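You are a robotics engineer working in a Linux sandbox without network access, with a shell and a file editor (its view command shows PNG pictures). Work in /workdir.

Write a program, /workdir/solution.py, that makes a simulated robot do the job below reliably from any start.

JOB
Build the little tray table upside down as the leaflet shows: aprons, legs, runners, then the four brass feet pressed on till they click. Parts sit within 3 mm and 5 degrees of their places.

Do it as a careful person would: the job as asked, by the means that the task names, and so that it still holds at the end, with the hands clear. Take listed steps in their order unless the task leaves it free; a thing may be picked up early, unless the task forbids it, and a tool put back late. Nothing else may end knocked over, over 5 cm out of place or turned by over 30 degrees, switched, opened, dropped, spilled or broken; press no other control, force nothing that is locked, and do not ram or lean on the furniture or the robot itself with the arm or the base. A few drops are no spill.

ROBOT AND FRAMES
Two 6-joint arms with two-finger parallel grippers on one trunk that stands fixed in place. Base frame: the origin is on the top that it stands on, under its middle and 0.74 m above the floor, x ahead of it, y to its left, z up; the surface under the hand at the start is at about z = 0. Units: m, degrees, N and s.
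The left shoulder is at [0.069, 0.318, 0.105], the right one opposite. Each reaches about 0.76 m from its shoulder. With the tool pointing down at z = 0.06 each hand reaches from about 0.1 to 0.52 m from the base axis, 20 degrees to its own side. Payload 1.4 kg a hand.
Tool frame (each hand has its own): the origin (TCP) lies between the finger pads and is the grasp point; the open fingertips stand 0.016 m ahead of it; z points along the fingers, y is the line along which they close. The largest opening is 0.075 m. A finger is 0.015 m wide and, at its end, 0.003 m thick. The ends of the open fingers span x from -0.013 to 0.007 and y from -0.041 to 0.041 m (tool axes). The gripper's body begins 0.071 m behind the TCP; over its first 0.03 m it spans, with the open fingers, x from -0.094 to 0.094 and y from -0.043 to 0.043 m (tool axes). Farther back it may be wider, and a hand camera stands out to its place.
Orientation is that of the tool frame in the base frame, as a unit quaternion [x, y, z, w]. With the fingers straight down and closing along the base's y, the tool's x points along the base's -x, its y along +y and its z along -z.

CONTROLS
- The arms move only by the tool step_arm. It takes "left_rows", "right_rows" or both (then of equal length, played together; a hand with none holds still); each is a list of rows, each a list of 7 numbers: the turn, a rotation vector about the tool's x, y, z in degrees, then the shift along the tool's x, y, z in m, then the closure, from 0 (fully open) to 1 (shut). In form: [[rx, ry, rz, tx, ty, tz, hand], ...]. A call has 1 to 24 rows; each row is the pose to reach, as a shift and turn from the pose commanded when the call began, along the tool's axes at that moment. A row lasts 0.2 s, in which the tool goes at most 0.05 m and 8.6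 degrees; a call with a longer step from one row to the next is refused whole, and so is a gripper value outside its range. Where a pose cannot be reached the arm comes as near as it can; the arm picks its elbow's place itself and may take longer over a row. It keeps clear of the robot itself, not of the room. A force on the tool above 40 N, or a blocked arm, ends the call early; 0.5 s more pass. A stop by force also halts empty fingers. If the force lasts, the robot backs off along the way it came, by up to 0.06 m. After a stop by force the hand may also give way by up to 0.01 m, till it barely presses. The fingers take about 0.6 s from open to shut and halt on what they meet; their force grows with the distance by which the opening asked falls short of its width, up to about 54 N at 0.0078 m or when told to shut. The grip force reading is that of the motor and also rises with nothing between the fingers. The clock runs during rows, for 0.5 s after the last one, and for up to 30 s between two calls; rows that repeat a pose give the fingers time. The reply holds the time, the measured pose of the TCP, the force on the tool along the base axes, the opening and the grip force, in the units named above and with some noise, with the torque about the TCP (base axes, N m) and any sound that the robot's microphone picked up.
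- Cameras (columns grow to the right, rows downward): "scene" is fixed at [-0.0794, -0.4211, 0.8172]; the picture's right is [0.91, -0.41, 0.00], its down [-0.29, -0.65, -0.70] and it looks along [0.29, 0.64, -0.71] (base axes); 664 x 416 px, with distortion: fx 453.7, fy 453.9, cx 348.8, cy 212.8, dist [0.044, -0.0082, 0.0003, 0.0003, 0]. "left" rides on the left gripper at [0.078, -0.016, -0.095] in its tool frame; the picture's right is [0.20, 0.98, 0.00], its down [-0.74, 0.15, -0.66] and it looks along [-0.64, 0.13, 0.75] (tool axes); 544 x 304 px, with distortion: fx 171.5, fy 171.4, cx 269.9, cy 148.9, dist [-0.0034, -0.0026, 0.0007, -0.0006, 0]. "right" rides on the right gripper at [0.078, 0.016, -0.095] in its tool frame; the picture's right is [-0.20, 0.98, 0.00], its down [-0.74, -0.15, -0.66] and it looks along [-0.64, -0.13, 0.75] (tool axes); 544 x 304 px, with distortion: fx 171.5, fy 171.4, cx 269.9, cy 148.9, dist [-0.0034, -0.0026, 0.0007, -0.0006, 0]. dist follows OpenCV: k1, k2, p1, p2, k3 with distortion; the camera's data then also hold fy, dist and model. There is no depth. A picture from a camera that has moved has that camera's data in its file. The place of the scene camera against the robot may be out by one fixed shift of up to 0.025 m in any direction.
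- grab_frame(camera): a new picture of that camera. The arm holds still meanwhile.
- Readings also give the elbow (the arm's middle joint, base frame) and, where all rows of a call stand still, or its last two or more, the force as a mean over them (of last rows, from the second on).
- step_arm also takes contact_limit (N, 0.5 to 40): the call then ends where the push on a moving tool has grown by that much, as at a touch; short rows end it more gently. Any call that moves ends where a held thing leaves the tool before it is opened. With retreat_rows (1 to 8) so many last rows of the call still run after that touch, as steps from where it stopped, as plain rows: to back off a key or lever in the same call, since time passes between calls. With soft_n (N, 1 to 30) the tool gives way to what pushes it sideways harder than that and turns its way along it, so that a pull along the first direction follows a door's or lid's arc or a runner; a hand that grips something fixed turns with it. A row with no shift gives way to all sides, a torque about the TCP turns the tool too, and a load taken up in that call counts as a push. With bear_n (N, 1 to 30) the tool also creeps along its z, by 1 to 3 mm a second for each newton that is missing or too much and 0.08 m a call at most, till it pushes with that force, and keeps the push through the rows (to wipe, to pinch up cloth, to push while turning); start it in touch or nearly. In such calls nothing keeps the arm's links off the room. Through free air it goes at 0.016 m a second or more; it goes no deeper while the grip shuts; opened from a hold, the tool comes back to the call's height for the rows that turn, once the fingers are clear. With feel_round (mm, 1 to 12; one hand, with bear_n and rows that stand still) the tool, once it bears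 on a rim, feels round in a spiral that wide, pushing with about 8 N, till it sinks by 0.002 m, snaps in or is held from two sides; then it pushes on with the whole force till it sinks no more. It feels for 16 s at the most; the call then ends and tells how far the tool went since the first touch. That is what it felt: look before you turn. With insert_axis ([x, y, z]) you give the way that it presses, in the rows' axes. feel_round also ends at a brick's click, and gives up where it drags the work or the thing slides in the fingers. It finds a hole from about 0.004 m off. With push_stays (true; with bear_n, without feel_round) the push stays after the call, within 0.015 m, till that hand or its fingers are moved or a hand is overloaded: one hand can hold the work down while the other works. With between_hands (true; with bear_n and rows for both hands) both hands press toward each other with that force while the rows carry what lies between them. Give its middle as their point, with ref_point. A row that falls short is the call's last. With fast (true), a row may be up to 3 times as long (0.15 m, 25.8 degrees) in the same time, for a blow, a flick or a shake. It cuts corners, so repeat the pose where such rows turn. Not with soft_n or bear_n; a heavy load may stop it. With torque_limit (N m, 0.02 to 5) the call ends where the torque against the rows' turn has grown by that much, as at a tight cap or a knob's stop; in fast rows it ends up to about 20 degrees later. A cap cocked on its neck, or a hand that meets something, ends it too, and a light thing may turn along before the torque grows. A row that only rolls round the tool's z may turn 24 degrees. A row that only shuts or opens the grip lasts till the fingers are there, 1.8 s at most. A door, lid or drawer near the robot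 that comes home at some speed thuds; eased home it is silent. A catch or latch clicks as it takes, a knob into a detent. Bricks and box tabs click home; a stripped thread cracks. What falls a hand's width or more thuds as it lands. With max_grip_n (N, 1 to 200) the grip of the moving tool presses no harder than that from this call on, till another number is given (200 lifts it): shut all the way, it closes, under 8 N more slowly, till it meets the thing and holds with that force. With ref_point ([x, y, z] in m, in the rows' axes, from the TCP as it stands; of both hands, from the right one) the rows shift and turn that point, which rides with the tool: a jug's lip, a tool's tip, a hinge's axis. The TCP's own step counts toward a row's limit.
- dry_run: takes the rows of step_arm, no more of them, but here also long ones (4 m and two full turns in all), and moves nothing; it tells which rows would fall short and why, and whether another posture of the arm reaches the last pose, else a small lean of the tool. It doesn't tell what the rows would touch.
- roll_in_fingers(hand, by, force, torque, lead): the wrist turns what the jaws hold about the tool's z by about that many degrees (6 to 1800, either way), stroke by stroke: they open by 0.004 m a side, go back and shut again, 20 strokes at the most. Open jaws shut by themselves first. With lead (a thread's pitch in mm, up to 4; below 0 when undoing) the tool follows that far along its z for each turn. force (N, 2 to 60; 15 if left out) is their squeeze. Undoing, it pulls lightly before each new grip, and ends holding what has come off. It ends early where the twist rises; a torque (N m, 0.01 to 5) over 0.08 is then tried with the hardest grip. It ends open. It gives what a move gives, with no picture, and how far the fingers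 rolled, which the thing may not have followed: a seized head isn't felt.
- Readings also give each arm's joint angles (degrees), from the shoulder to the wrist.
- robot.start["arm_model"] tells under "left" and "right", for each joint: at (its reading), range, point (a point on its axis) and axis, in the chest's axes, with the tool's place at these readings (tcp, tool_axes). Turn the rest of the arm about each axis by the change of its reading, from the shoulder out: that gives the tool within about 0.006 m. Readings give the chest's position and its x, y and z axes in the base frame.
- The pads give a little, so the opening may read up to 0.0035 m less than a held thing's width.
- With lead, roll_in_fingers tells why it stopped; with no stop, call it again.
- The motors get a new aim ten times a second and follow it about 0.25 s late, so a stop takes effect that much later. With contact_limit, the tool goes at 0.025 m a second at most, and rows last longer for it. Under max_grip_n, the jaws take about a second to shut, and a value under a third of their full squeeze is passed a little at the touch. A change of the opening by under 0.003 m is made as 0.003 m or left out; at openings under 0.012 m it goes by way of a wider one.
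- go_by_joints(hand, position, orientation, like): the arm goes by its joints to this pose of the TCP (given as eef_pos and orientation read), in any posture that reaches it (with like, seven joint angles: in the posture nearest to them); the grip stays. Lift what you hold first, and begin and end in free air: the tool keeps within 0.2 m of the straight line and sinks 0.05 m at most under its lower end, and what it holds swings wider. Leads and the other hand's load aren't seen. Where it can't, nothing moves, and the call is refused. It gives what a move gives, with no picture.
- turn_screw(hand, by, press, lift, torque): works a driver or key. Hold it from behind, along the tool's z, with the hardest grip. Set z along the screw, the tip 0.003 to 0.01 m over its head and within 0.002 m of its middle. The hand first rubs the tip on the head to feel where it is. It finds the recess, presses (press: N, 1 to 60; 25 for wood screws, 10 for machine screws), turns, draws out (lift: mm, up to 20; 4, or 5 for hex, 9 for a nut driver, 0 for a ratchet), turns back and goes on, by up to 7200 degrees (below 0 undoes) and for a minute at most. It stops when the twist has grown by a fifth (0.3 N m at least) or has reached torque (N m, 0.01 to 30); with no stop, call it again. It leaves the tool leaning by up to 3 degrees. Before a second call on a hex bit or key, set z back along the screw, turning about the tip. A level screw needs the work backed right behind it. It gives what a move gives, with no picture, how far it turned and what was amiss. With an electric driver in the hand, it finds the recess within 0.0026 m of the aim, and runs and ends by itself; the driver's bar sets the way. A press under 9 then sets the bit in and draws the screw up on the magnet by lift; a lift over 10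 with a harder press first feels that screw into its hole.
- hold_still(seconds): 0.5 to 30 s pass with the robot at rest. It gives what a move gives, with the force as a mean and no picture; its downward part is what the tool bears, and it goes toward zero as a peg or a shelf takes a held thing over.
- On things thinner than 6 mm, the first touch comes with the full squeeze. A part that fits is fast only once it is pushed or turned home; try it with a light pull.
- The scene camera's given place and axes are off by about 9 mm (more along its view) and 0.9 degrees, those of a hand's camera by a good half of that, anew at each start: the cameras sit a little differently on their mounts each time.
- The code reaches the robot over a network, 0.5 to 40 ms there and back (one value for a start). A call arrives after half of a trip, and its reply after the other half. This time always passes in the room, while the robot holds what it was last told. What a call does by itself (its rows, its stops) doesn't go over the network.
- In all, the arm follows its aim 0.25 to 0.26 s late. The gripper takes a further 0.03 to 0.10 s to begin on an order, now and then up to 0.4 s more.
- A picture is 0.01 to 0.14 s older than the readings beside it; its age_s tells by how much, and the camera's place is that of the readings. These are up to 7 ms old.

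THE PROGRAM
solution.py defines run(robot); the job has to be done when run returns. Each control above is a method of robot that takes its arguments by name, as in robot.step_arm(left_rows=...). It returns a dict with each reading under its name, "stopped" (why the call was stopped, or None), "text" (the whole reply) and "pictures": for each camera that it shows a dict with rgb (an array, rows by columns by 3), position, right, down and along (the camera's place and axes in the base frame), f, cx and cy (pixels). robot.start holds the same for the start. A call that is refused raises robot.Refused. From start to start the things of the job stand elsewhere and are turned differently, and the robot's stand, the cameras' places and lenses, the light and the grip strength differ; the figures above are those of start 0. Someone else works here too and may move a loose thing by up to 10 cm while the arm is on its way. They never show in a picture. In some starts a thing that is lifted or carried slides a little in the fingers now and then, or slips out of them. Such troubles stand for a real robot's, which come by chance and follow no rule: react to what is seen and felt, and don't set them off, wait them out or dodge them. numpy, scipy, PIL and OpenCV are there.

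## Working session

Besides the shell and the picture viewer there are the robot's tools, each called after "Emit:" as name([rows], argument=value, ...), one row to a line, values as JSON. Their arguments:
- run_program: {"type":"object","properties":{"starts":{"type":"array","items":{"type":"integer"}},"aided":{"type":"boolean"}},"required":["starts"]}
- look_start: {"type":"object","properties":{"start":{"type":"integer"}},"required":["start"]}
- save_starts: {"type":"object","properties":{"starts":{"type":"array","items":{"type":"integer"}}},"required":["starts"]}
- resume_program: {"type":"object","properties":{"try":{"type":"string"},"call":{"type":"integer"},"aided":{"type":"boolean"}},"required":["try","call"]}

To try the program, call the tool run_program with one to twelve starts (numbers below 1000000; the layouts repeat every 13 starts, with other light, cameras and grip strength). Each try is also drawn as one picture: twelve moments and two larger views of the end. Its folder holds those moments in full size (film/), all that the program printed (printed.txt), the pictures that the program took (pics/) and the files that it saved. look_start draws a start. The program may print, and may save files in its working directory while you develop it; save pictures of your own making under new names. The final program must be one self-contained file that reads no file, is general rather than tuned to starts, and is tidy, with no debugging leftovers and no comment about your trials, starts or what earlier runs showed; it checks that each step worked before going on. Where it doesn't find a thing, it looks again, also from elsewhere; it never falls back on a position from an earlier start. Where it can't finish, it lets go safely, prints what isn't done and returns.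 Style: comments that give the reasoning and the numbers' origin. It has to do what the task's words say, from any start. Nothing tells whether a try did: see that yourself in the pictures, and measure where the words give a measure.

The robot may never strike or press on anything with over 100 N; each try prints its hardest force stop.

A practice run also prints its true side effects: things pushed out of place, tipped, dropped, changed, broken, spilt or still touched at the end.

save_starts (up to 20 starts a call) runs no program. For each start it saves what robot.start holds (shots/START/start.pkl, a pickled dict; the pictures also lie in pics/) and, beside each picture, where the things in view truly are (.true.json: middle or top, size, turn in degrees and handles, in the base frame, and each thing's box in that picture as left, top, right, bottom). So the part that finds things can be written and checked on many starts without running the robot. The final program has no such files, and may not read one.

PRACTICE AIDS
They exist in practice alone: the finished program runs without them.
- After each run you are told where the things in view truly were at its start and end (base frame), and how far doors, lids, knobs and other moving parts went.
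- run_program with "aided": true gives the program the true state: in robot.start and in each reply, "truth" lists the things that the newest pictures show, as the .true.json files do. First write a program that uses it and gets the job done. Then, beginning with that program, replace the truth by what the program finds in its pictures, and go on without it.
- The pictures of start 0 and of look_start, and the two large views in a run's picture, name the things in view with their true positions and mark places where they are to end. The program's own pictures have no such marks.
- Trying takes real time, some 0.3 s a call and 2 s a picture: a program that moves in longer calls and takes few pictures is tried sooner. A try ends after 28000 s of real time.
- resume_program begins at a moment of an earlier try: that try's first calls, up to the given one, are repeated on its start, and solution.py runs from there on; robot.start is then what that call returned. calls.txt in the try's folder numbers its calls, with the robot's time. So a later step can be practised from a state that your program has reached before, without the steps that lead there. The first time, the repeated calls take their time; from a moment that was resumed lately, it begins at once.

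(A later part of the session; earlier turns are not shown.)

```bash
cd /workdir; wc -l src/* dev/*.py; cat dev/build.sh; cat dev/rec.py
```

```text
   187 src/a_geometry.py
   209 src/b_shapes.py
   191 src/c_vision.py
   227 src/d_filter.py
   264 src/e_motion.py
   217 src/f_finding.py
    67 src/g_plan.py
   504 src/h_work.py
    64 dev/base.py
    13 dev/c1.py
    29 dev/c2.py
    18 dev/c3.py
     9 dev/c4.py
     9 dev/crop.py
    13 dev/div.py
    30 dev/e1.py
    58 dev/e2.py
    39 dev/e3.py
    38 dev/e4.py
     7 dev/ed.py
     8 dev/f1.py
    13 dev/f2.py
    25 dev/fake.py
    23 dev/k1.py
    10 dev/k2.py
    24 dev/k3.py
    14 dev/k4.py
    19 dev/kin0.py
    12 dev/l1.py
     7 dev/l2.py
    76 dev/lib.py
    57 dev/m1.py
    49 dev/m2.py
    32 dev/m3.py
    35 dev/m4.py
    10 dev/m5.py
    11 dev/m6.py
    10 dev/m7.py
    10 dev/mont.py
     7 dev/n1.py
    30 dev/n2.py
    18 dev/n3.py
    46 dev/n4.py
    11 dev/n5.py
    14 dev/n6.py
    39 dev/n7.py
    32 dev/p1.py
    14 dev/r1.py
    17 dev/r2.py
    43 dev/rec.py
    29 dev/s1.py
    21 dev/show.py
     8 dev/t.py
    17 dev/t1.py
     7 dev/t2.py
    27 dev/t3.py
    41 dev/t4.py
   139 dev/v1.py
    19 dev/x1.py
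    49 dev/x2.py
    11 dev/x3.py
    31 dev/y1.py
    14 dev/y2.py
    18 dev/y3.py
    20 dev/y4.py
    19 dev/y5.py
    12 dev/y6.py
    35 dev/z1.py
    33 dev/z2.py
    28 dev/z3.py
    25 dev/z4.py
    25 dev/z5.py
  3537 total
#!/bin/bash
cd /workdir; (echo "import os; os.environ['OMP_NUM_THREADS']=os.environ['OPENBLAS_NUM_THREADS']='1'"; cat src/*.py dev/rec.py "$@") > solution.py
# ---- development harness
import pickle, time, os, traceback
np.set_printoptions(precision=4,suppress=True,linewidth=200)
SC=np.r_[[1/DEG]*3,[1e3]*3]
class Recorder:
    def __init__(s,robot):
        s.r=robot;s.start=robot.start;s.Refused=robot.Refused;s.f=open('log.pkl','wb');s.n=0;s.truth={};s.clock=0;s.put('start',{},robot.start)
    def put(s,name,k,r):
        r=dict(r);r['pictures']={c:{a:b for a,b in p.items() if a!='rgb'} for c,p in (r.get('pictures') or {}).items()}
        pickle.dump((name,k,r),s.f);s.f.flush();s.clock=r.get('clock',s.clock)
        if r.get('truth'): s.truth=r['truth']
    def __getattr__(s,name):
        def call(**k):
            r=getattr(s.r,name)(**k);s.n+=1;s.put(name,k,r);return r
        return call
REC=None
LOG=open('log.txt','w') if __name__!='lib' else None
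def say(*a,**k):print(*a,file=LOG,flush=True)
def note(*a):
    say('%4d %6.1f'%(REC.n,REC.clock) if REC else '',*[np.round(x,2) if isinstance(x,(np.ndarray,float)) and np.abs(x).max()>.7 else x for x in a],flush=True)
_observe=Scene.observe
def observe(self,view,thing,*m,**k):
    f=_observe(self,view,thing,*m,**k)
    if REC and REC.verbose and f.points:
        say('        fit',thing.shape.name,'held' if isinstance(thing.parent,Arm) else '',f.points,'q%.2f s%.1f'%(f.quality,f.surprise),'MOVED' if np.any(f.extra) else '','' if f.good else 'BAD',(f.change*SC).round(1))
    if REC and f.points: pickle.dump((view.number,thing.shape.name,f.outline.pixel.astype('f4'),f.support.astype('f2'),f.pose,f.good),REC.fits);REC.fits.flush()
    return f
Scene.observe=observe
_fit=Scene.fit
def fit(self,view,thing,extra=0.0):
    f=_fit(self,view,thing,extra)
    if REC and REC.verbose:pickle.dump(dict(view=view.number,name=thing.shape.name,parent=type(thing.parent).__name__,expected=self.expect(view,thing)[0],cov=f.cov,loose=bool(np.any(extra)),hiders=[(np.float32(a),b) for a,b in self.hiders(view,thing).boxes],mount=view.arm.mount(),width=view.width,quality=f.quality,pose=f.pose,camera=view.arm.camera(view.q)[0]),REC.inputs);REC.inputs.flush()
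    return f
Scene.fit=fit
_view=Job.view
def view(self,arm):
    v=_view(self,arm);v.number=REC.pics=REC.pics+1
    if REC.verbose:say('      pic',v.number,arm.side,'w%.1f'%(arm.width*1e3))
    return v
Job.view=view
def record(robot):
    global REC
    REC=Recorder(robot);REC.verbose=False;REC.pics=0;REC.inputs=open('inputs.pkl','wb');REC.fits=open('fits.pkl','wb');return REC
```

```bash
cd /workdir; cat src/a_geometry.py src/b_shapes.py
```

```text
"""Build the little tray table upside down: aprons, legs, runners, feet.

The joint readings are off by up to 2 cm while the parts fit to 0.6 mm, so everything is measured
with the hand cameras.  Outline models of the parts are fitted to the pictures, and one Kalman
filter keeps the poses of the parts together with the errors of both arms.  A part is picked by
sight, measured in the fingers, lined up over its place by sight and eased in with a small wiggle.

Units: m, rad.  Poses are 4 x 4 matrices; small changes of a pose are twists (turn, shift).
"""
import contextlib
import copy
import functools
import itertools

import cv2
import numpy as np
from scipy.spatial.transform import Rotation

DEG, MM = np.pi / 180, 1e-3
X, Y, Z = 0, 1, 2
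UP = np.array([0.0, 0.0, 1.0])


# ------------------------------------------------------------------------------------ geometry

def turn(axis, angle):
    """The pose(s) turned by angle about a coordinate axis."""
    angle = np.asarray(angle, float)
    T = np.zeros(angle.shape + (4, 4)) + np.eye(4)
    i, j = (axis + 1) % 3, (axis + 2) % 3
    T[..., i, i] = T[..., j, j] = np.cos(angle)
    T[..., j, i] = np.sin(angle)
    T[..., i, j] = -np.sin(angle)
    return T


def shift(x=0.0, y=0.0, z=0.0):
    """The pose(s) shifted along the coordinate axes."""
    T = np.zeros(np.broadcast(x, y, z).shape + (4, 4)) + np.eye(4)
    T[..., 0, 3], T[..., 1, 3], T[..., 2, 3] = x, y, z
    return T


def inv(T):
    U = T.copy()
    U[..., :3, :3] = np.swapaxes(T[..., :3, :3], -1, -2)
    U[..., :3, 3:] = -U[..., :3, :3] @ T[..., :3, 3:]
    return U


def carry(T, points):
    """Points (n x 3) of a frame, as seen from outside when the frame has the pose(s) T."""
    return points @ np.swapaxes(T[..., :3, :3], -1, -2) + T[..., None, :3, 3]


def delta(twist_):
    T = shift(*twist_[3:])
    T[:3, :3] = cv2.Rodrigues(np.array(twist_[:3], float))[0]
    return T


def twist(T):
    return np.r_[cv2.Rodrigues(np.array(T[:3, :3]))[0].ravel(), T[:3, 3]]


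def adjoint(T):
    """Takes a twist in the frame T to the same twist in the outer frame."""
    A = np.zeros((6, 6))
    A[:3, :3] = A[3:, 3:] = T[:3, :3]
    A[3:, :3] = np.cross(T[:3, 3], T[:3, :3].T).T
    return A


def spread(degrees, millimetres):
    """The covariance of a twist with these standard deviations (one or three of each)."""
    return np.diag(np.r_[np.multiply(degrees, [DEG] * 3), np.multiply(millimetres, [MM] * 3)] ** 2)


def norm(v):
    return np.linalg.norm(v, axis=-1)


def unit(v):
    return v / (norm(v)[..., None] + 1e-12)


def ramp(value, low, high):
    return np.clip((value - low) / (high - low), 0, 1)


def grid(*axes):
    """All combinations of the given values, one to a row."""
    return np.stack(np.meshgrid(*axes, indexing="ij"), -1).reshape(-1, len(axes)).astype(float)


class Boxes:
    """Boxes in space, each a pose and its three half sizes."""

    def __init__(self, boxes):
        self.boxes = boxes
        self.into = inv(np.array([pose for pose, _ in boxes]).reshape(-1, 4, 4))
        self.half = np.array([half for _, half in boxes]).reshape(-1, 1, 3)

    def distance(self, points):
        """From each box (first axis) to each point; below zero inside it."""
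        d = np.abs(carry(self.into, points.reshape(-1, 3))) - self.half
        x, y, z = np.moveaxis(d, -1, 0)
        outside = np.sqrt(np.maximum(x, 0) ** 2 + np.maximum(y, 0) ** 2 + np.maximum(z, 0) ** 2)
        return (outside + np.minimum(np.maximum(np.maximum(x, y), z), 0)).reshape(len(d), *points.shape[:-1])

    def near(self, balls, reach):
        """Those of the boxes that may come within reach of these balls (centre and radius)."""
        points = balls.reshape(-1, 4)[:, :3]
        cells = np.unique(np.rint(points / 0.04).astype(np.int16).copy().view("i2,i2,i2")).view(np.int16)
        close = self.distance(cells.reshape(-1, 3) * 0.04).min(1) < reach + 0.035 + balls[..., 3].max()
        return Boxes([box for box, keep in zip(self.boxes, close) if keep])

    def hide(self, eye, points, grow):
        """Which points have a box, grown on all sides, between them and the eye."""
        start = carry(self.into, eye[None])
        way = carry(self.into, points) - start + 1e-12
        a, b = (-self.half - grow - start) / way, (self.half + grow - start) / way
        enter, leave = np.minimum(a, b).max(-1), np.maximum(a, b).min(-1)
        return ((enter < leave) & (enter < 1) & (leave > 0)).any(0)


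# ---------------------------------------------------------------------------------- kinematics
# The six joints are counted alike for both arms: swing, shoulder, elbow, wrist pitch, wrist roll
# and spin.  Link lengths and ranges are those of robot.start["arm_model"].

SIDES = {"left": 1, "right": -1}
UPPER_ARM, FOREARM, WRIST = 0.264, (0.245, 0.06), 0.074
FINGERS_DOWN = turn(Y, np.pi)
FLANGE_TO_TOOL = FINGERS_DOWN @ shift(0.044, 0, 0.1663)
LINKS = [np.eye(4), shift(0.02), shift(z=UPPER_ARM) @ turn(Y, -np.pi / 2),
         shift(FOREARM[0], 0, FOREARM[1]) @ turn(Y, -np.pi / 2), shift(z=-WRIST), np.eye(4)]
JOINT_AXES = [Z, Y, Y, Y, X, Z]
# The ranges, cut down to where the arm is neither stretched nor folded nor pointing backward.
LOWEST = np.array([-115, -55, 37, -86, -70, -116]) * DEG
HIGHEST = np.array([115, 85, 165, 86, 70, 116]) * DEG


def arm_base(side):
    return shift(0.06, 0.3 * SIDES[side], 0.105)


def chain(base, q):
    """The frames of the six joints and of the tool for joint angles q (... x 6)."""
    frames, T = [], base
    for k in range(6):
        T = T @ LINKS[k] @ turn(JOINT_AXES[k], q[..., k])
        frames.append(T)
    return frames + [T @ FLANGE_TO_TOOL]


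def solve(base, tool):
    """The joint angles for tool pose(s), elbow up.  Out of reach they are out of range."""
    flange = inv(base) @ tool @ inv(FLANGE_TO_TOOL)
    x, y, z = np.moveaxis(flange[..., :3, 3], -1, 0)
    swing = np.arctan2(y, x)
    R = turn(Z, -swing) @ flange
    pitch = np.arctan2(R[..., 0, 2], R[..., 2, 2])
    roll = np.arcsin(np.clip(-R[..., 1, 2], -1, 1))
    spin = np.arctan2(R[..., 1, 0], R[..., 1, 1])
    out, up = np.hypot(x, y) - 0.02 + WRIST * np.sin(pitch), z + WRIST * np.cos(pitch)
    d, a, b = np.hypot(out, up), UPPER_ARM, np.hypot(*FOREARM)
    shoulder = np.arctan2(out, up) - np.arccos(np.clip((d * d + a * a - b * b) / (2 * a * d), -1, 1))
    elbow = np.arccos(np.clip((d * d - a * a - b * b) / (2 * a * b), -1, 1)) + np.arctan2(FOREARM[1], FOREARM[0])
    return np.stack([swing, shoulder, elbow, pitch + np.pi - shoulder - elbow, roll, spin], -1)


def joint_twists(frames):
    """The twist (in the base frame, 6 x 6, a column each) that one radian of each joint gives."""
    axes = np.array([T[:3, axis] for T, axis in zip(frames, JOINT_AXES)])
    points = np.array([T[:3, 3] for T in frames[:6]])
    return np.vstack([axes.T, np.cross(points, axes).T])


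def weight_torques(frames):
    """What the arm's weight does to each joint (N m); the masses are rough, only the form counts."""
    twists, torques = joint_twists(frames), np.zeros(6)
    for link, kg, point in ((1, 1.3, (0, 0, 0.13)), (2, 1.4, (0.16, 0, 0.04)), (5, 1.0, (0, 0, -0.046))):
        x, y, _ = carry(frames[link], np.array([point]))[0]
        torques[:link + 1] -= 9.81 * kg * (twists[0] * y - twists[1] * x + twists[5])[:link + 1]
    return torques


# -------------------------------------------------------------------------------------- shapes
# All sizes were measured from close pictures of the parts.  A part's origin is the middle of its
# underside, x runs along it (for a leg, along its slot) and z is up as it will sit in the table.

DARK_WOOD, LIGHT_WOOD, BRASS, BAMBOO, PAPER, SHADE = range(6)
# How log(red, green, blue) changes on stepping over an edge, out of each of these.
STEP_OFF = np.array([(-0.5, 0.9, 0), (0, -1, 1), (0, -1, 1), (0, -1, 1), (0.5, 0, -1), (0.6, 0.4, 0)])
ANY_CHANGE = (0, 0, 0)


class Shape:
    """A thing's edges as sample points (for fitting) and its bulk as boxes (for hiding and hitting)."""

    def __init__(self, name, tint, step=3 * MM):
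        self.name, self.tint, self.colour, self.step = name, tint, STEP_OFF[tint], step
        self.boxes, self.cores = [], []      # cores lie inside it and hide its own far edges
        self.sharp = np.zeros((0, 5, 3))     # point, direction, the two faces' normals, colour rule
        self.smooth = np.zeros((0, 2))       # radius and height on a round shaft along z

    def box(self, half_x, half_y, low, high):
        self.boxes.append((shift(z=(low + high) / 2), (half_x, half_y, (high - low) / 2)))

    def edge(self, a, b, face, other_face, colour=None):
        """A straight edge between two faces.  With a colour rule of its own it is a hollow's rim."""
        a, b = np.array(a, float), np.array(b, float)
        count = max(1, int(norm(b - a) / self.step))
        rule = ANY_CHANGE if colour is None else colour
        rows = [[a + (b - a) * (k + 0.5) / count, unit(b - a), face, other_face, rule] for k in range(count)]
        self.sharp = np.concatenate([self.sharp, rows])

    def loop(self, corners, height, face, hollow=False):
        """The level edges round a polygon that is listed counterclockwise."""
        corners = [np.array([x, y, height]) for x, y in corners]
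        for a, b in zip(corners, corners[1:] + corners[:1]):
            wall = np.cross(unit(b - a), UP)
            self.edge(a, b, face * UP, wall, STEP_OFF[SHADE] if hollow else None)

    def ring(self, radius, height, face, x=0.0, count=16, hollow=False):
        # The sides of a polygon drawn round the circle touch it at their middles.
        angles = np.arange(count) * 2 * np.pi / count
        radius /= np.cos(np.pi / count)
        self.loop(list(zip(x + radius * np.cos(angles), radius * np.sin(angles))), height, face, hollow)

    def posts(self, half_x, half_y, low, high):
        for sx, sy in grid((1, -1), (1, -1)):
            self.edge((sx * half_x, sy * half_y, low), (sx * half_x, sy * half_y, high), (sx, 0, 0), (0, sy, 0))

    def edges(self, eye):
        """Points, directions, outward normals, colour rules and trust of the edges that face the eye."""
        point, along, face, other, rule = np.moveaxis(self.sharp, 1, 0)
        sight = unit(eye - point)
        a, b = (sight * face).sum(1), (sight * other).sum(1)
        rim = rule.any(1)
        front, back = np.maximum(a, b), np.minimum(a, b)
        # A face seen almost edge-on is too thin for its inner edge to be told from the outer one,
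        # and it mirrors the bench, so that the outer one is doubtful too.
        seen = np.where(rim, a > 0.15, (front > 0) & ((back <= 0) | (back > 0.1)))
        trust = np.where(~rim & (front < 0.12), 0.2, 1)[seen]
        outward = np.where(rim[:, None], other, face + other)
        rule = np.where((~rim & (back <= 0))[:, None], self.colour, rule)
        found = [np.stack([point, along, outward, rule], 1)[seen]]
        radius, height = self.smooth.T
        off_axis = np.hypot(eye[X], eye[Y])
        if len(radius) and off_axis > 3 * radius.max():
            for side in (1, -1):
                angle = np.arctan2(eye[Y], eye[X]) + side * np.arccos(radius / off_axis)
                out = np.c_[np.cos(angle), np.sin(angle), 0 * angle]
                found.append(np.stack([out * radius[:, None] + UP * height[:, None],
                                       0 * out + UP, out, 0 * out + self.colour], 1))
        found = np.concatenate(found)
        return *np.moveaxis(found, 1, 0), np.r_[trust, np.ones(len(found) - len(trust))]


def rectangle(half_x, half_y, x=0.0, y=0.0):
    return [(x + half_x, y - half_y), (x + half_x, y + half_y), (x - half_x, y + half_y), (x - half_x, y - half_y)]


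TOP_HEIGHT, GROOVE_DEPTH = 0.018, 0.007
APRON_HEIGHT, LEG_SHOULDER, LEG_HEIGHT, RUNNER_HEIGHT, FOOT_HEIGHT = 0.032, 0.096, 0.117, 0.012, 0.013
LEG_X, LEG_Y, SHORT_APRON_X = 0.082, 0.066, 0.108       # the places in the top's frame


def top_shape():
    shape = Shape("top", DARK_WOOD)
    shape.box(0.13, 0.095, 0, TOP_HEIGHT)
    half = [(0.13, -0.08), (0.13, 0.08), (0.115, 0.095), (-0.115, 0.095)]
    outline = half + [(-x, -y) for x, y in half]
    shape.loop(outline, TOP_HEIGHT, 1)
    groove, pocket = 0.0046, 0.0117
    near, far = LEG_X - pocket, LEG_X + pocket
    half = [(near, -groove), (near, -pocket), (far, -pocket), (far, -groove), (0.1006, -groove)]
    half += [(x, -y) for x, y in half[::-1]]
    for side in (1, -1):
        shape.loop([(s * x, s * y + side * LEG_Y) for s in (1, -1) for x, y in half], TOP_HEIGHT, 1, hollow=True)
        shape.loop(rectangle(groove, 0.0586, x=side * SHORT_APRON_X), TOP_HEIGHT, 1, hollow=True)
    return shape


def apron_shape(name, half_length, scallop):
    """A board whose upper edge has three scallops of that length between two flat ends."""
    shape, half = Shape(name, LIGHT_WOOD, 2.5 * MM), 0.004
    shape.box(half_length, half, 0, APRON_HEIGHT)
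    shape.loop(rectangle(half_length, half), 0, -1)
    shape.posts(half_length, half, 0, APRON_HEIGHT)
    x = np.arange(0.5, 15.1) / 10
    profile = np.c_[x * scallop, 0.028 - np.where(x < 0.5, 0.006, 0.004) * np.abs(np.cos(np.pi * x))]
    profile = np.r_[profile, [(1.5 * scallop + 0.002, APRON_HEIGHT), (half_length, APRON_HEIGHT)]]
    for end in (1, -1):
        for (xa, za), (xb, zb) in zip(profile, profile[1:]):
            for side in (1, -1):
                shape.edge((end * xa, side * half, za), (end * xb, side * half, zb),
                           unit(np.array([end * (za - zb), 0, xb - xa])), (0, side, 0))
        for x, face in ((half_length, (end, 0, 0)), (profile[-2, 0], (-0.9 * end, 0, 0.45))):
            shape.edge((end * x, -half, APRON_HEIGHT), (end * x, half, APRON_HEIGHT), UP, face)
        shape.cores.append((shift(end * (half_length + profile[-2, 0]) / 2, 0, 0.016),
                            ((half_length - profile[-2, 0]) / 2 - MM, half - MM / 2, 0.015)))
    return shape


def leg_shape():
    shape, half, slot, block = Shape("leg", DARK_WOOD, 2.5 * MM), 0.011, 0.0046, 0.043
    shape.box(half, half, 0, block)
    shape.box(0.009, 0.009, block, LEG_SHOULDER)
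    shape.box(0.005, 0.005, LEG_SHOULDER, LEG_HEIGHT)
    shape.cores = [(shift(z=z) @ turn(Z, angle), (r, r, h)) for angle in np.array([0, 30, 60]) * DEG
                   for z, r, h in ((0.069, 0.006, 0.026), (0.105, 0.003, 0.0105))]
    shape.posts(half, half, 0, block)
    shape.loop(rectangle(half, half), block, 1)
    for side in (1, -1):
        shape.edge((-half, side * half, 0), (half, side * half, 0), -UP, (0, side, 0))
        for end in (1, -1):
            x, y = end * half, side * slot
            shape.edge((x, y, 0), (x, side * half, 0), -UP, (end, 0, 0))
            shape.edge((x, y, 0), (x, y, 0.032), (end, 0, 0), (0, -side, 0))
    shape.ring(0.009, LEG_SHOULDER, 1)
    shape.ring(0.0042, LEG_HEIGHT - 0.0006, 1, count=10)        # the middle of the peg's chamfer
    shape.smooth = np.array([(0.009, z * MM) for z in (50, 53, 56, 59, 69, 72, 75, 78, 88, 91, 93)]
                            + [(0.0048, z * MM) for z in range(99, 115, 2)])
    return shape


def runner_shape():
    shape = Shape("runner", LIGHT_WOOD)
    shape.box(0.088, 0.012, 0, RUNNER_HEIGHT)
    shape.posts(0.088, 0.012, 0, RUNNER_HEIGHT)
    for height, face in ((0, -1), (RUNNER_HEIGHT, 1)):
        shape.loop(rectangle(0.088, 0.012), height, face)
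        for end in (1, -1):
            shape.ring(0.0058, height, face, x=end * LEG_Y, count=20, hollow=True)
    return shape


def foot_shape():
    shape = Shape("foot", BRASS)
    shape.box(0.009, 0.009, 0, FOOT_HEIGHT)
    shape.ring(0.009, 0, -1, count=24)
    shape.ring(0.0086, FOOT_HEIGHT - 0.0004, 1, count=24)       # the middle of the rounded edge
    shape.smooth = np.array([(0.009, z * MM) for z in (1.5, 3.5, 5.5, 7.5, 9.5)])
    return shape


def leaflet_shape():
    """A tent of card whose faces lean by 20 degrees.  The origin is 3 cm behind the foot of its front."""
    shape = Shape("leaflet", PAPER, 10 * MM)
    shape.box(0.21, 0.03, 0, MM)
    front = shift(y=-0.03) @ turn(X, -20 * DEG)
    shape.boxes += [(front @ shift(0, 0.04, 0.141), (0.21, 0.04, 0.141)), (shift(y=0.12), (0.21, 0.1, 0.14))]
    corners = carry(front, np.array([(-0.21, 0, 0.282), (-0.21, 0, 0), (0.21, 0, 0), (0.21, 0, 0.282)]))
    for a, b in zip(corners, corners[1:]):
        shape.edge(a, b, -front[:3, Y], front[:3, Y] + 0.01 * np.cross(front[:3, Y], unit(b - a)))
    return shape


def basket_shape():
    """The basket with its heap of cloth, which is only in the way."""
    shape = Shape("basket", BAMBOO)
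    shape.box(0.125, 0.125, 0, 0.035)
    shape.box(0.09, 0.09, 0, 0.07)
    return shape


def fingers_shape(width):
    """The outline of the open fingers as the hand's own camera sees it, in the tool frame."""
    shape = Shape("fingers", SHADE)
    outer = [(5.8, 3.05, 14.8), (5.9, 7.7, -11.6), (5.8, 21.3, -43.9)]
    inner = [(2.0, 0.1, 16.1), (-5.6, 0.2, 16.0), (-18.4, 0.1, 1.5), (-55.9, 2.7, -39.5)]
    for side, (line, out) in itertools.product((1, -1), ((outer, 1), (inner, -1))):
        line = (np.array(line) * MM + (0, width / 2, 0)) * (1, side, 1)
        for a, b in zip(line, line[1:]):
            shape.edge(a, b, (1, 0, 0), (0, side * out, 0), STEP_OFF[SHADE])
    return shape


def gripper_hulls(width):
    """Convex pieces that together cover the gripper in its camera's picture."""
    tip = [(6, 0, 16), (6, 3, 16), (-6, 0, 16), (-6, 3, 16)]
    knee = [(6, 0, -12), (6, 8, -12), (-31, 0, -12)]
    root = [(6, 0, -48), (6, 24, -48), (6, 24, -69), (6, 0, -69), (-83, 2, -69)]
    hulls = [grid((-0.09, 0.007), (-0.05, 0.05), (-0.0605, -0.11))]
    for side, piece in itertools.product((1, -1), (tip + knee, knee + root)):
        hulls.append((np.array(piece) * MM + (0, width / 2, 0)) * (1, side, 1))
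    return hulls


TOP, LEG, RUNNER, FOOT = top_shape(), leg_shape(), runner_shape(), foot_shape()
LEAFLET, BASKET = leaflet_shape(), basket_shape()
LONG_APRON, SHORT_APRON = apron_shape("long apron", 0.1, 0.0427), apron_shape("short apron", 0.058, 0.028)
```

```bash
cd /workdir; cat src/c_vision.py src/d_filter.py
```

```text
# ------------------------------------------------------------------------------ fitting outlines

EDGE_STEP = 0.08        # a step in log colour that is as likely an edge as grain
EDGE_ERROR = 0.6        # px; well above the scatter of single points, since neighbours err alike


def chroma(rgb):
    """Log of red over green, of green over blue, and of green."""
    log = np.log(rgb + 8)
    return np.stack([log[..., 0] - log[..., 1], log[..., 1] - log[..., 2], log[..., 1]], -1)


class View:
    """A hand camera's picture, with the joint angles and the opening at which it was taken."""

    def __init__(self, picture, arm, width):
        self.arm, self.width = arm, width
        self.lens = (picture["f"], picture["fy"], picture["cx"], picture["cy"], *picture["dist"][:4])
        self.q = solve(arm_base(arm.side), camera_pose(picture) @ inv(arm.nominal_mount))
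        self.rgb = cv2.GaussianBlur(np.asarray(picture["rgb"], np.float32), (0, 0), 0.6)
        self.open = np.zeros(self.rgb.shape[:2], np.uint8)
        self.open[2:-2, 2:-2] = 1

    def mask_gripper(self):
        covered = np.zeros_like(self.open)
        for hull in gripper_hulls(self.width):
            pixels = self.project(carry(inv(self.arm.mount()), hull))
            cv2.fillConvexPoly(covered, cv2.convexHull(np.rint(pixels).astype(np.int32)), 1)
        self.open[cv2.dilate(covered, np.ones((5, 5))) > 0] = 0

    def project(self, points):
        f, fy, cx, cy, k1, k2, p1, p2 = self.lens
        depth = np.maximum(points[..., 2], 1e-3)
        x, y = points[..., 0] / depth, points[..., 1] / depth
        r = np.minimum(x * x + y * y, 4)
        radial = 1 + k1 * r + k2 * r * r
        return np.stack([f * (x * radial + 2 * p1 * x * y + p2 * (r + 2 * x * x)) + cx,
                         fy * (y * radial + p1 * (r + 2 * y * y) + 2 * p2 * x * y) + cy], -1)

    def shows(self, pixels):
        rows, columns = self.open.shape
        return self.open[np.clip(pixels[..., 1] + 0.5, 0, rows - 1).astype(int),
                         np.clip(pixels[..., 0] + 0.5, 0, columns - 1).astype(int)] > 0

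    def colours(self, pixels):
        return cv2.remap(self.rgb, pixels.astype(np.float32), None, cv2.INTER_LINEAR,
                         borderMode=cv2.BORDER_REPLICATE)

    def tints(self):
        """How much each pixel looks like dark wood, light wood, brass, bamboo and paper, from 0 to 1.

        Colours are taken relative to the bench, which cancels the camera's cast.  As (u, v) these
        five then measure about (0.32, 0.1), (0.15, 0.27), (0.13, 0.6), (0.04, 0.22) and (-0.12, -0.22).
        """
        u, v, light = np.moveaxis(chroma(self.rgb) - self.arm.bench_colour, -1, 0)
        red = ramp(u - 0.6 * v, 0.06, 0.18)
        return np.stack([red * ramp(v, -0.3, -0.15),
                         ramp(u + 0.6 * v, 0.08, 0.22) * ramp(u - 0.3 * v, 0, 0.04) * (1 - red),
                         ramp(v - 1.7 * u, 0.1, 0.3) * ramp(v, 0.2, 0.45),
                         ramp(v - 1.7 * u, 0.05, 0.12) * ramp(v, 0.08, 0.16),
                         ramp(-v, 0.08, 0.18) * ramp(-u, 0, 0.06) * ramp(light, -0.3, 0)], -1).astype(np.float32)


def camera_pose(picture):
    u, _, v = np.linalg.svd(np.array([picture["right"], picture["down"], picture["along"]]).T)
    T = shift(*picture["position"])
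    T[:3, :3] = u @ v
    return T


class Outline:
    """A shape's edge points as they fall in a view when it has the pose T in the camera's frame."""

    def __init__(self, view, shape, T, hiders):
        eye = inv(T)[:3, 3]
        point, along, outward, rule, trust = shape.edges(eye)
        seen = carry(T, point)
        pixel = view.project(seen)
        keep = (seen[:, 2] > 0.02) & view.shows(pixel) & ~hiders.hide(np.zeros(3), seen, 1.8 * MM)
        keep &= ~Boxes(shape.cores).hide(eye, point, 0)
        point, along, outward, seen = point[keep], along[keep], outward[keep], seen[keep]
        self.view, self.pixel, self.rule, self.trust = view, pixel[keep], rule[keep], trust[keep]
        rate = np.stack([view.project(seen + T[:3, k] * 1e-5) - self.pixel for k in range(3)], -1) * 1e5
        normal = unit(np.einsum("nij,nj->ni", rate, along))[:, ::-1] * (1, -1)
        slope = np.einsum("ni,nij->nj", normal, rate)
        sign = np.where((slope * outward).sum(1) < 0, -1, 1)[:, None]
        self.normal = normal * sign
        self.jacobian = np.c_[np.cross(point, slope), slope] * sign     # px outward for a twist

    def __len__(self):
        return len(self.pixel)

    def scan(self, reach):
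        """Across each point: offsets in half pixels, colours there, edge strength, and what is in sight."""
        offsets = np.arange(-reach - 1, reach + 1.01, 0.5)
        pixels = self.pixel[:, None] + self.normal[:, None] * offsets[:, None]
        aside = self.normal[:, None, ::-1] * (1, -1)
        colour = sum(self.view.colours(pixels + k * aside) for k in (-1, 0, 1)) / 3
        log = np.log(colour + 8)
        step = log[:, 4:] - log[:, :-4]
        # An edge that isn't of the expected colour still counts a little: glare hides colours.
        ruled = self.rule.any(1)[:, None]
        strength = np.maximum(np.einsum("nsk,nk->ns", step, self.rule), norm(step) * np.where(ruled, 0.1, 0.3))
        return offsets[2:-2], colour, strength, self.view.shows(pixels[:, 2:-2])

    def nearest_edges(self, reach):
        """The offset to the best edge within reach of each point, to a fraction of a pixel, and its weight."""
        offsets, colour, strength, _ = self.scan(reach + 1)
        # Blur is symmetric in light, not in grey levels; the power 1.5 leaves the least bias.
        light = colour ** 1.5
        slope = norm(light[:, 3:-1] - light[:, 1:-3])
        strength = strength * peaks(slope)
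        best = np.clip((strength * np.exp(-(offsets / reach) ** 2)).argmax(1), 1, len(offsets) - 2)
        rows = np.arange(len(self))
        before, at, after = (slope[rows, best + k] for k in (-1, 0, 1))
        between = np.clip((before - after) / (2 * (before - 2 * at + after) - 1e-9), -0.6, 0.6)
        return offsets[best] + 0.5 * between, belief(strength[rows, best])


def peaks(values):
    found = np.zeros(values.shape, bool)
    found[:, 1:-1] = (values[:, 1:-1] >= values[:, 2:]) & (values[:, 1:-1] > values[:, :-2])
    return found


def belief(strength):
    return strength ** 2 / (strength ** 2 + EDGE_STEP ** 2)


def search(outline, expected, cov, rng):
    """The twist that lays most of the outline on edges, by hill climbing from many draws of the prior."""
    J, information = outline.jacobian, np.linalg.inv(cov)
    reach = int(np.clip(3 * np.sqrt(np.median(((J @ cov) * J).sum(1))) + 3, 4, 45))
    offsets, _, strength, in_sight = outline.scan(reach)
    strength = strength * peaks(strength) * in_sight
    best = np.argsort(-strength, 1)[:, :8]
    weight, place = belief(np.take_along_axis(strength, best, 1)) * outline.trust[:, None], offsets[best]
    draws = expected + rng.standard_normal((160, 6)) @ np.linalg.cholesky(cov).T
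    draws[0] = 0
    products, rows = (J[:, :, None] * J[:, None]).reshape(-1, 36), np.arange(len(J))
    for blur in [b for b in (4, 2, 1) if b <= reach / 2]:
        pull = weight[:, None] * np.exp(-0.5 * ((offsets[:, None] - place[:, None]) / blur) ** 2)
        goal, pull = np.take_along_axis(place, pull.argmax(2), 1), pull.max(2)
        pull[:, [0, -1]] = 0
        for step in range(5):
            at = np.clip(np.rint((draws @ J.T + reach) * 2), 0, 4 * reach).astype(int)
            w = pull[rows, at] * 0.3 / blur ** 2
            if step < 4:
                pulled = (w * goal[rows, at]) @ J + information @ expected
                draws = np.linalg.solve((w @ products).reshape(-1, 6, 6) + information, pulled[..., None])[..., 0]
        off = draws - expected
        score = 0.3 * (pull[rows, at] + 0.3 * ~in_sight[rows, at]).sum(1) - 0.5 * ((off @ information) * off).sum(1)
        draws = draws[np.argsort(-score)[:len(draws) // 2]]
    return draws[0]


class Fit:
    """A shape fitted to a view, starting from the pose expected in the camera's frame and its covariance."""

    FEWEST_POINTS = 12

    def __init__(self, view, shape, expected, cov, hiders):
        self.pose, self.points, self.quality, self.surprise, self.merit = expected, 0, 0.0, 0.0, 0.0
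        cov = cov + spread(0.01, 0.01)
        rng, information = np.random.default_rng(0), np.linalg.inv(cov)
        for reach in (None, None, None, 2, 2, 1.5):
            outline = Outline(view, shape, self.pose, hiders)
            if len(outline) < self.FEWEST_POINTS:
                return
            J, back = outline.jacobian, twist(inv(self.pose) @ expected)
            if reach is None:
                if np.median(((J @ cov) * J).sum(1)) > 0.5 ** 2:
                    self.pose = self.pose @ delta(search(outline, back, cov, rng))
                continue
            offset, weight = outline.nearest_edges(reach)
            x = np.zeros(6)
            for tolerance in (0.6 * reach, 0.4 * reach, 0.5, 0.4):
                w = weight * outline.trust / (1 + ((offset - J @ x) / tolerance) ** 2) ** 2 / EDGE_ERROR ** 2
                self.information = (J.T * w) @ J
                x = np.linalg.solve(self.information + information, (J.T * w) @ offset + information @ back)
            self.pose = self.pose @ delta(x)
        self.outline, self.support = outline, weight * (np.abs(offset - J @ x) < 0.8)
        # Edges within a thing show only where the light happens to set them off, so they count less.
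        self.points = len(outline)
        self.quality = np.average(self.support, weights=np.where(outline.rule.any(1), 1, 0.25) * outline.trust)
        self.change = twist(inv(expected) @ self.pose)
        self.surprise = np.sqrt(self.change @ information @ self.change)
        self.merit = self.quality - 0.005 * self.surprise ** 2


# ---------------------------------------------------------------------------------- the filter

class Filter:
    """One Kalman filter over everything.  Each owner keeps its own mean and a block of the covariance."""

    def __init__(self):
        self.cov, self.owners = np.zeros((0, 0)), []

    def join(self, owner, cov):
        start, count = len(self.cov), len(cov)
        self.cov = np.pad(self.cov, (0, count))
        owner.block = slice(start, start + count)
        self.cov[owner.block, owner.block] = cov
        self.owners.append(owner)

    def leave(self, owner):
        start, count = owner.block.start, owner.block.stop - owner.block.start
        self.cov = np.delete(np.delete(self.cov, owner.block, 0), owner.block, 1)
        self.owners.remove(owner)
        for other in self.owners:
            if other.block.start > start:
                other.block = slice(other.block.start - count, other.block.stop - count)

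    def recast(self, owner, J, cov):
        """The owner's error becomes J times the present state, and a new part of this covariance."""
        self.cov[owner.block] = J @ self.cov
        self.cov[:, owner.block] = self.cov @ J.T
        self.loosen(owner, cov)

    def loosen(self, owner, cov):
        self.cov[owner.block, owner.block] += cov

    def rows(self, *blocks):
        """A Jacobian over the whole state from (owner, its columns) pairs."""
        J = np.zeros((6, len(self.cov)))
        for owner, columns in blocks:
            J[:, owner.block] += columns
        return J

    def update(self, J, expected_cov, change, information):
        """Take in a fit that moved by change from a prior of expected_cov and added this information."""
        gain = self.cov @ J.T
        step = gain @ np.linalg.solve(expected_cov, change)
        self.cov -= gain @ np.linalg.solve(np.eye(6) + information @ expected_cov, information) @ gain.T
        self.cov = (self.cov + self.cov.T) / 2
        for owner in self.owners:
            owner.correct(step[owner.block])


class Thing:
    """Something with a pose: on the bench (no parent), set in the top, or in a hand."""

    def __init__(self, shape, pose, parent=None):
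        self.shape, self.local, self.parent = shape, pose, parent

    def correct(self, step):
        self.local = self.local @ delta(step)

    @property
    def pose(self):
        return self.local if self.parent is None else self.parent.pose @ self.local

    def boxes(self, frame=np.eye(4)):
        pose = frame @ self.pose
        return [(pose @ centre, half) for centre, half in self.shape.boxes]


class ArmModel:
    """Where an arm truly is, given its readings.

    Its errors are: offsets of the joints, the stand of its base, the camera's seat on the gripper,
    bending under its weight, and play in the gears, which changes with every move.  Their likely
    sizes were measured on this kind of arm, with its camera against things of known place.
    """

    OFFSET, STAND, SEAT, BEND, PLAY = (slice(6 * k, 6 * k + 6) for k in range(5))
    PLAY_SIZE = np.array([0.11, 0.03, 0.03, 0.04, 0.05, 0.09]) * DEG

    def __init__(self, side, nominal_mount):
        self.side, self.nominal_mount, self.bench_colour = side, nominal_mount, None
        self.errors = np.zeros(30)
        self.errors[self.STAND][Y] = -0.85 * DEG
        self.errors[self.BEND] = np.array([0, 0.03, 0.05, 0.65, 0.9, 0]) * DEG      # for each N m
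        self.q = self.seen_at = np.zeros(6)

    def prior(self):
        return np.diag(np.r_[(np.array([0.6, 0.6, 0.6, 2.5, 1.7, 2.2]) * DEG) ** 2,
                             np.diag(spread(0.35, (11, 3.5, 2.5))), np.diag(spread(0.4, 4.5)),
                             (np.array([0, 0.05, 0.05, 0.3, 0.4, 0]) * DEG) ** 2, self.PLAY_SIZE ** 2])

    def correct(self, step):
        self.errors = self.errors + step

    def base(self):
        return arm_base(self.side) @ delta(self.errors[self.STAND])

    def mount(self):
        return delta(self.errors[self.SEAT]) @ self.nominal_mount

    def misreading(self, q):
        """True joint angles less the read ones."""
        torques = weight_torques(chain(arm_base(self.side), q))
        return self.errors[self.OFFSET] + self.errors[self.BEND] * torques + self.errors[self.PLAY]

    def tool(self, q):
        return chain(self.base(), q + self.misreading(q))[-1]

    @property
    def pose(self):
        return self.tool(self.q)

    def joints_for(self, tool):
        """The readings at which the tool truly has this pose."""
        true = solve(self.base(), tool)
        return true - self.misreading(true - self.errors[self.OFFSET])

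    def camera(self, q):
        """The camera's pose and the twists (base frame) that the arm's errors give it."""
        frames = chain(self.base(), q + self.misreading(q))
        joints = joint_twists(frames)
        columns = np.hstack([joints, adjoint(self.base()), adjoint(frames[-1]),
                             joints * weight_torques(frames), joints])
        return frames[-1] @ self.mount(), columns


class Scene:
    """The arms and the things, and how a picture corrects them."""

    # No picture is trusted beyond this: lenses and models have errors of their own.
    FLOOR = spread(0.03, 0.05)

    def __init__(self, arms):
        self.filter, self.arms, self.things = Filter(), arms, []
        for arm in arms:
            self.filter.join(arm, arm.prior())

    def add(self, shape, pose, cov, parent=None):
        thing = Thing(shape, pose, parent)
        self.filter.join(thing, cov)
        self.things.append(thing)
        return thing

    def remove(self, thing):
        self.filter.leave(thing)
        self.things.remove(thing)

    @contextlib.contextmanager
    def tentatively(self):
        """Whatever is added or believed in here is forgotten afterward."""
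        items = [self, self.filter, *self.filter.owners]
        saved = [{name: copy.copy(value) for name, value in vars(item).items()
                  if isinstance(value, (list, np.ndarray))} for item in items]
        yield
        for item, state in zip(items, saved):
            vars(item).update(state)

    def attach(self, thing, parent, kept=np.eye(6), cov=0.0):
        """Hand a thing over to another parent.  Of its error there, kept stays and cov is added."""
        J = self.rows(thing, 1) + self.rows(parent, -1)
        J = kept @ adjoint(inv(thing.pose)) @ J
        thing.local, thing.parent = inv(parent.pose) @ thing.pose if parent else thing.pose, parent
        self.filter.recast(thing, J, cov)

    def rows(self, owner, sign):
        """The twist (base frame) that the filter's errors give to a thing or to an arm's tool."""
        if owner is None:
            return 0.0
        if isinstance(owner, Thing):
            return self.filter.rows((owner, sign * adjoint(owner.pose))) + self.rows(owner.parent, sign)
        columns = owner.camera(owner.q)[1]
        columns[:, owner.SEAT] = 0
        return self.filter.rows((owner, sign * columns))

    def begin(self, view):
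        """Before a new view: the play is partly forgotten, the more so the farther the arm has moved."""
        arm, cov = view.arm, self.filter.cov
        kept = 0.8 * np.exp(-np.abs(view.q - arm.seen_at).max() / (10 * DEG))
        play = np.arange(arm.block.start, arm.block.stop)[arm.PLAY]
        cov[play] *= kept
        cov[:, play] *= kept
        cov[play, play] += (1 - kept ** 2) * arm.PLAY_SIZE ** 2
        arm.errors[arm.PLAY] *= kept
        arm.seen_at = view.q

    def expect(self, view, thing):
        """The thing's pose in the camera's frame and its Jacobian over the filter's state."""
        arm = view.arm
        blocks = [(thing, np.eye(6))] if thing in self.things else []
        if thing.parent is arm:
            columns = np.zeros((6, len(arm.errors)))
            columns[:, arm.SEAT] = -adjoint(inv(thing.local))
            return inv(arm.mount()) @ thing.local, self.filter.rows(*blocks, (arm, columns))
        camera, columns = arm.camera(view.q)
        if isinstance(thing.parent, Thing):
            blocks.append((thing.parent, adjoint(inv(thing.local))))
        return inv(camera) @ thing.pose, self.filter.rows(*blocks, (arm, -adjoint(inv(thing.pose)) @ columns))

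    def hiders(self, view, thing):
        into = inv(view.arm.camera(view.q)[0])
        return Boxes([box for other in self.things if other is not thing for box in other.boxes(into)])

    def fit(self, view, thing, extra=0.0):
        """Fit without believing it yet; extra is the covariance of a move that the thing may have made."""
        expected, J = self.expect(view, thing)
        cov = J @ self.filter.cov @ J.T + self.FLOOR + extra
        fit = Fit(view, thing.shape, expected, cov, self.hiders(view, thing))
        fit.thing, fit.rows, fit.cov, fit.extra = thing, J, cov, extra
        return fit

    def believe(self, fit):
        if np.any(fit.extra):
            self.filter.loosen(fit.thing, fit.extra)
        self.filter.update(fit.rows, fit.cov, fit.change, fit.information)

    def observe(self, view, thing, move=None, quality=0.4, only_moves=False):
        """Fit the thing and believe the fit if it is good.  A move is assumed only if it fits clearly better."""
        fit = self.fit(view, thing)
        if move is not None and fit.merit < 0.85:
            moved = self.fit(view, thing, move)
            if moved.merit > fit.merit + 0.1:
                fit = moved
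        fit.good = fit.quality >= quality and fit.surprise < 6
        if fit.good and (fit.extra is move or not only_moves):
            self.believe(fit)
        return fit
```

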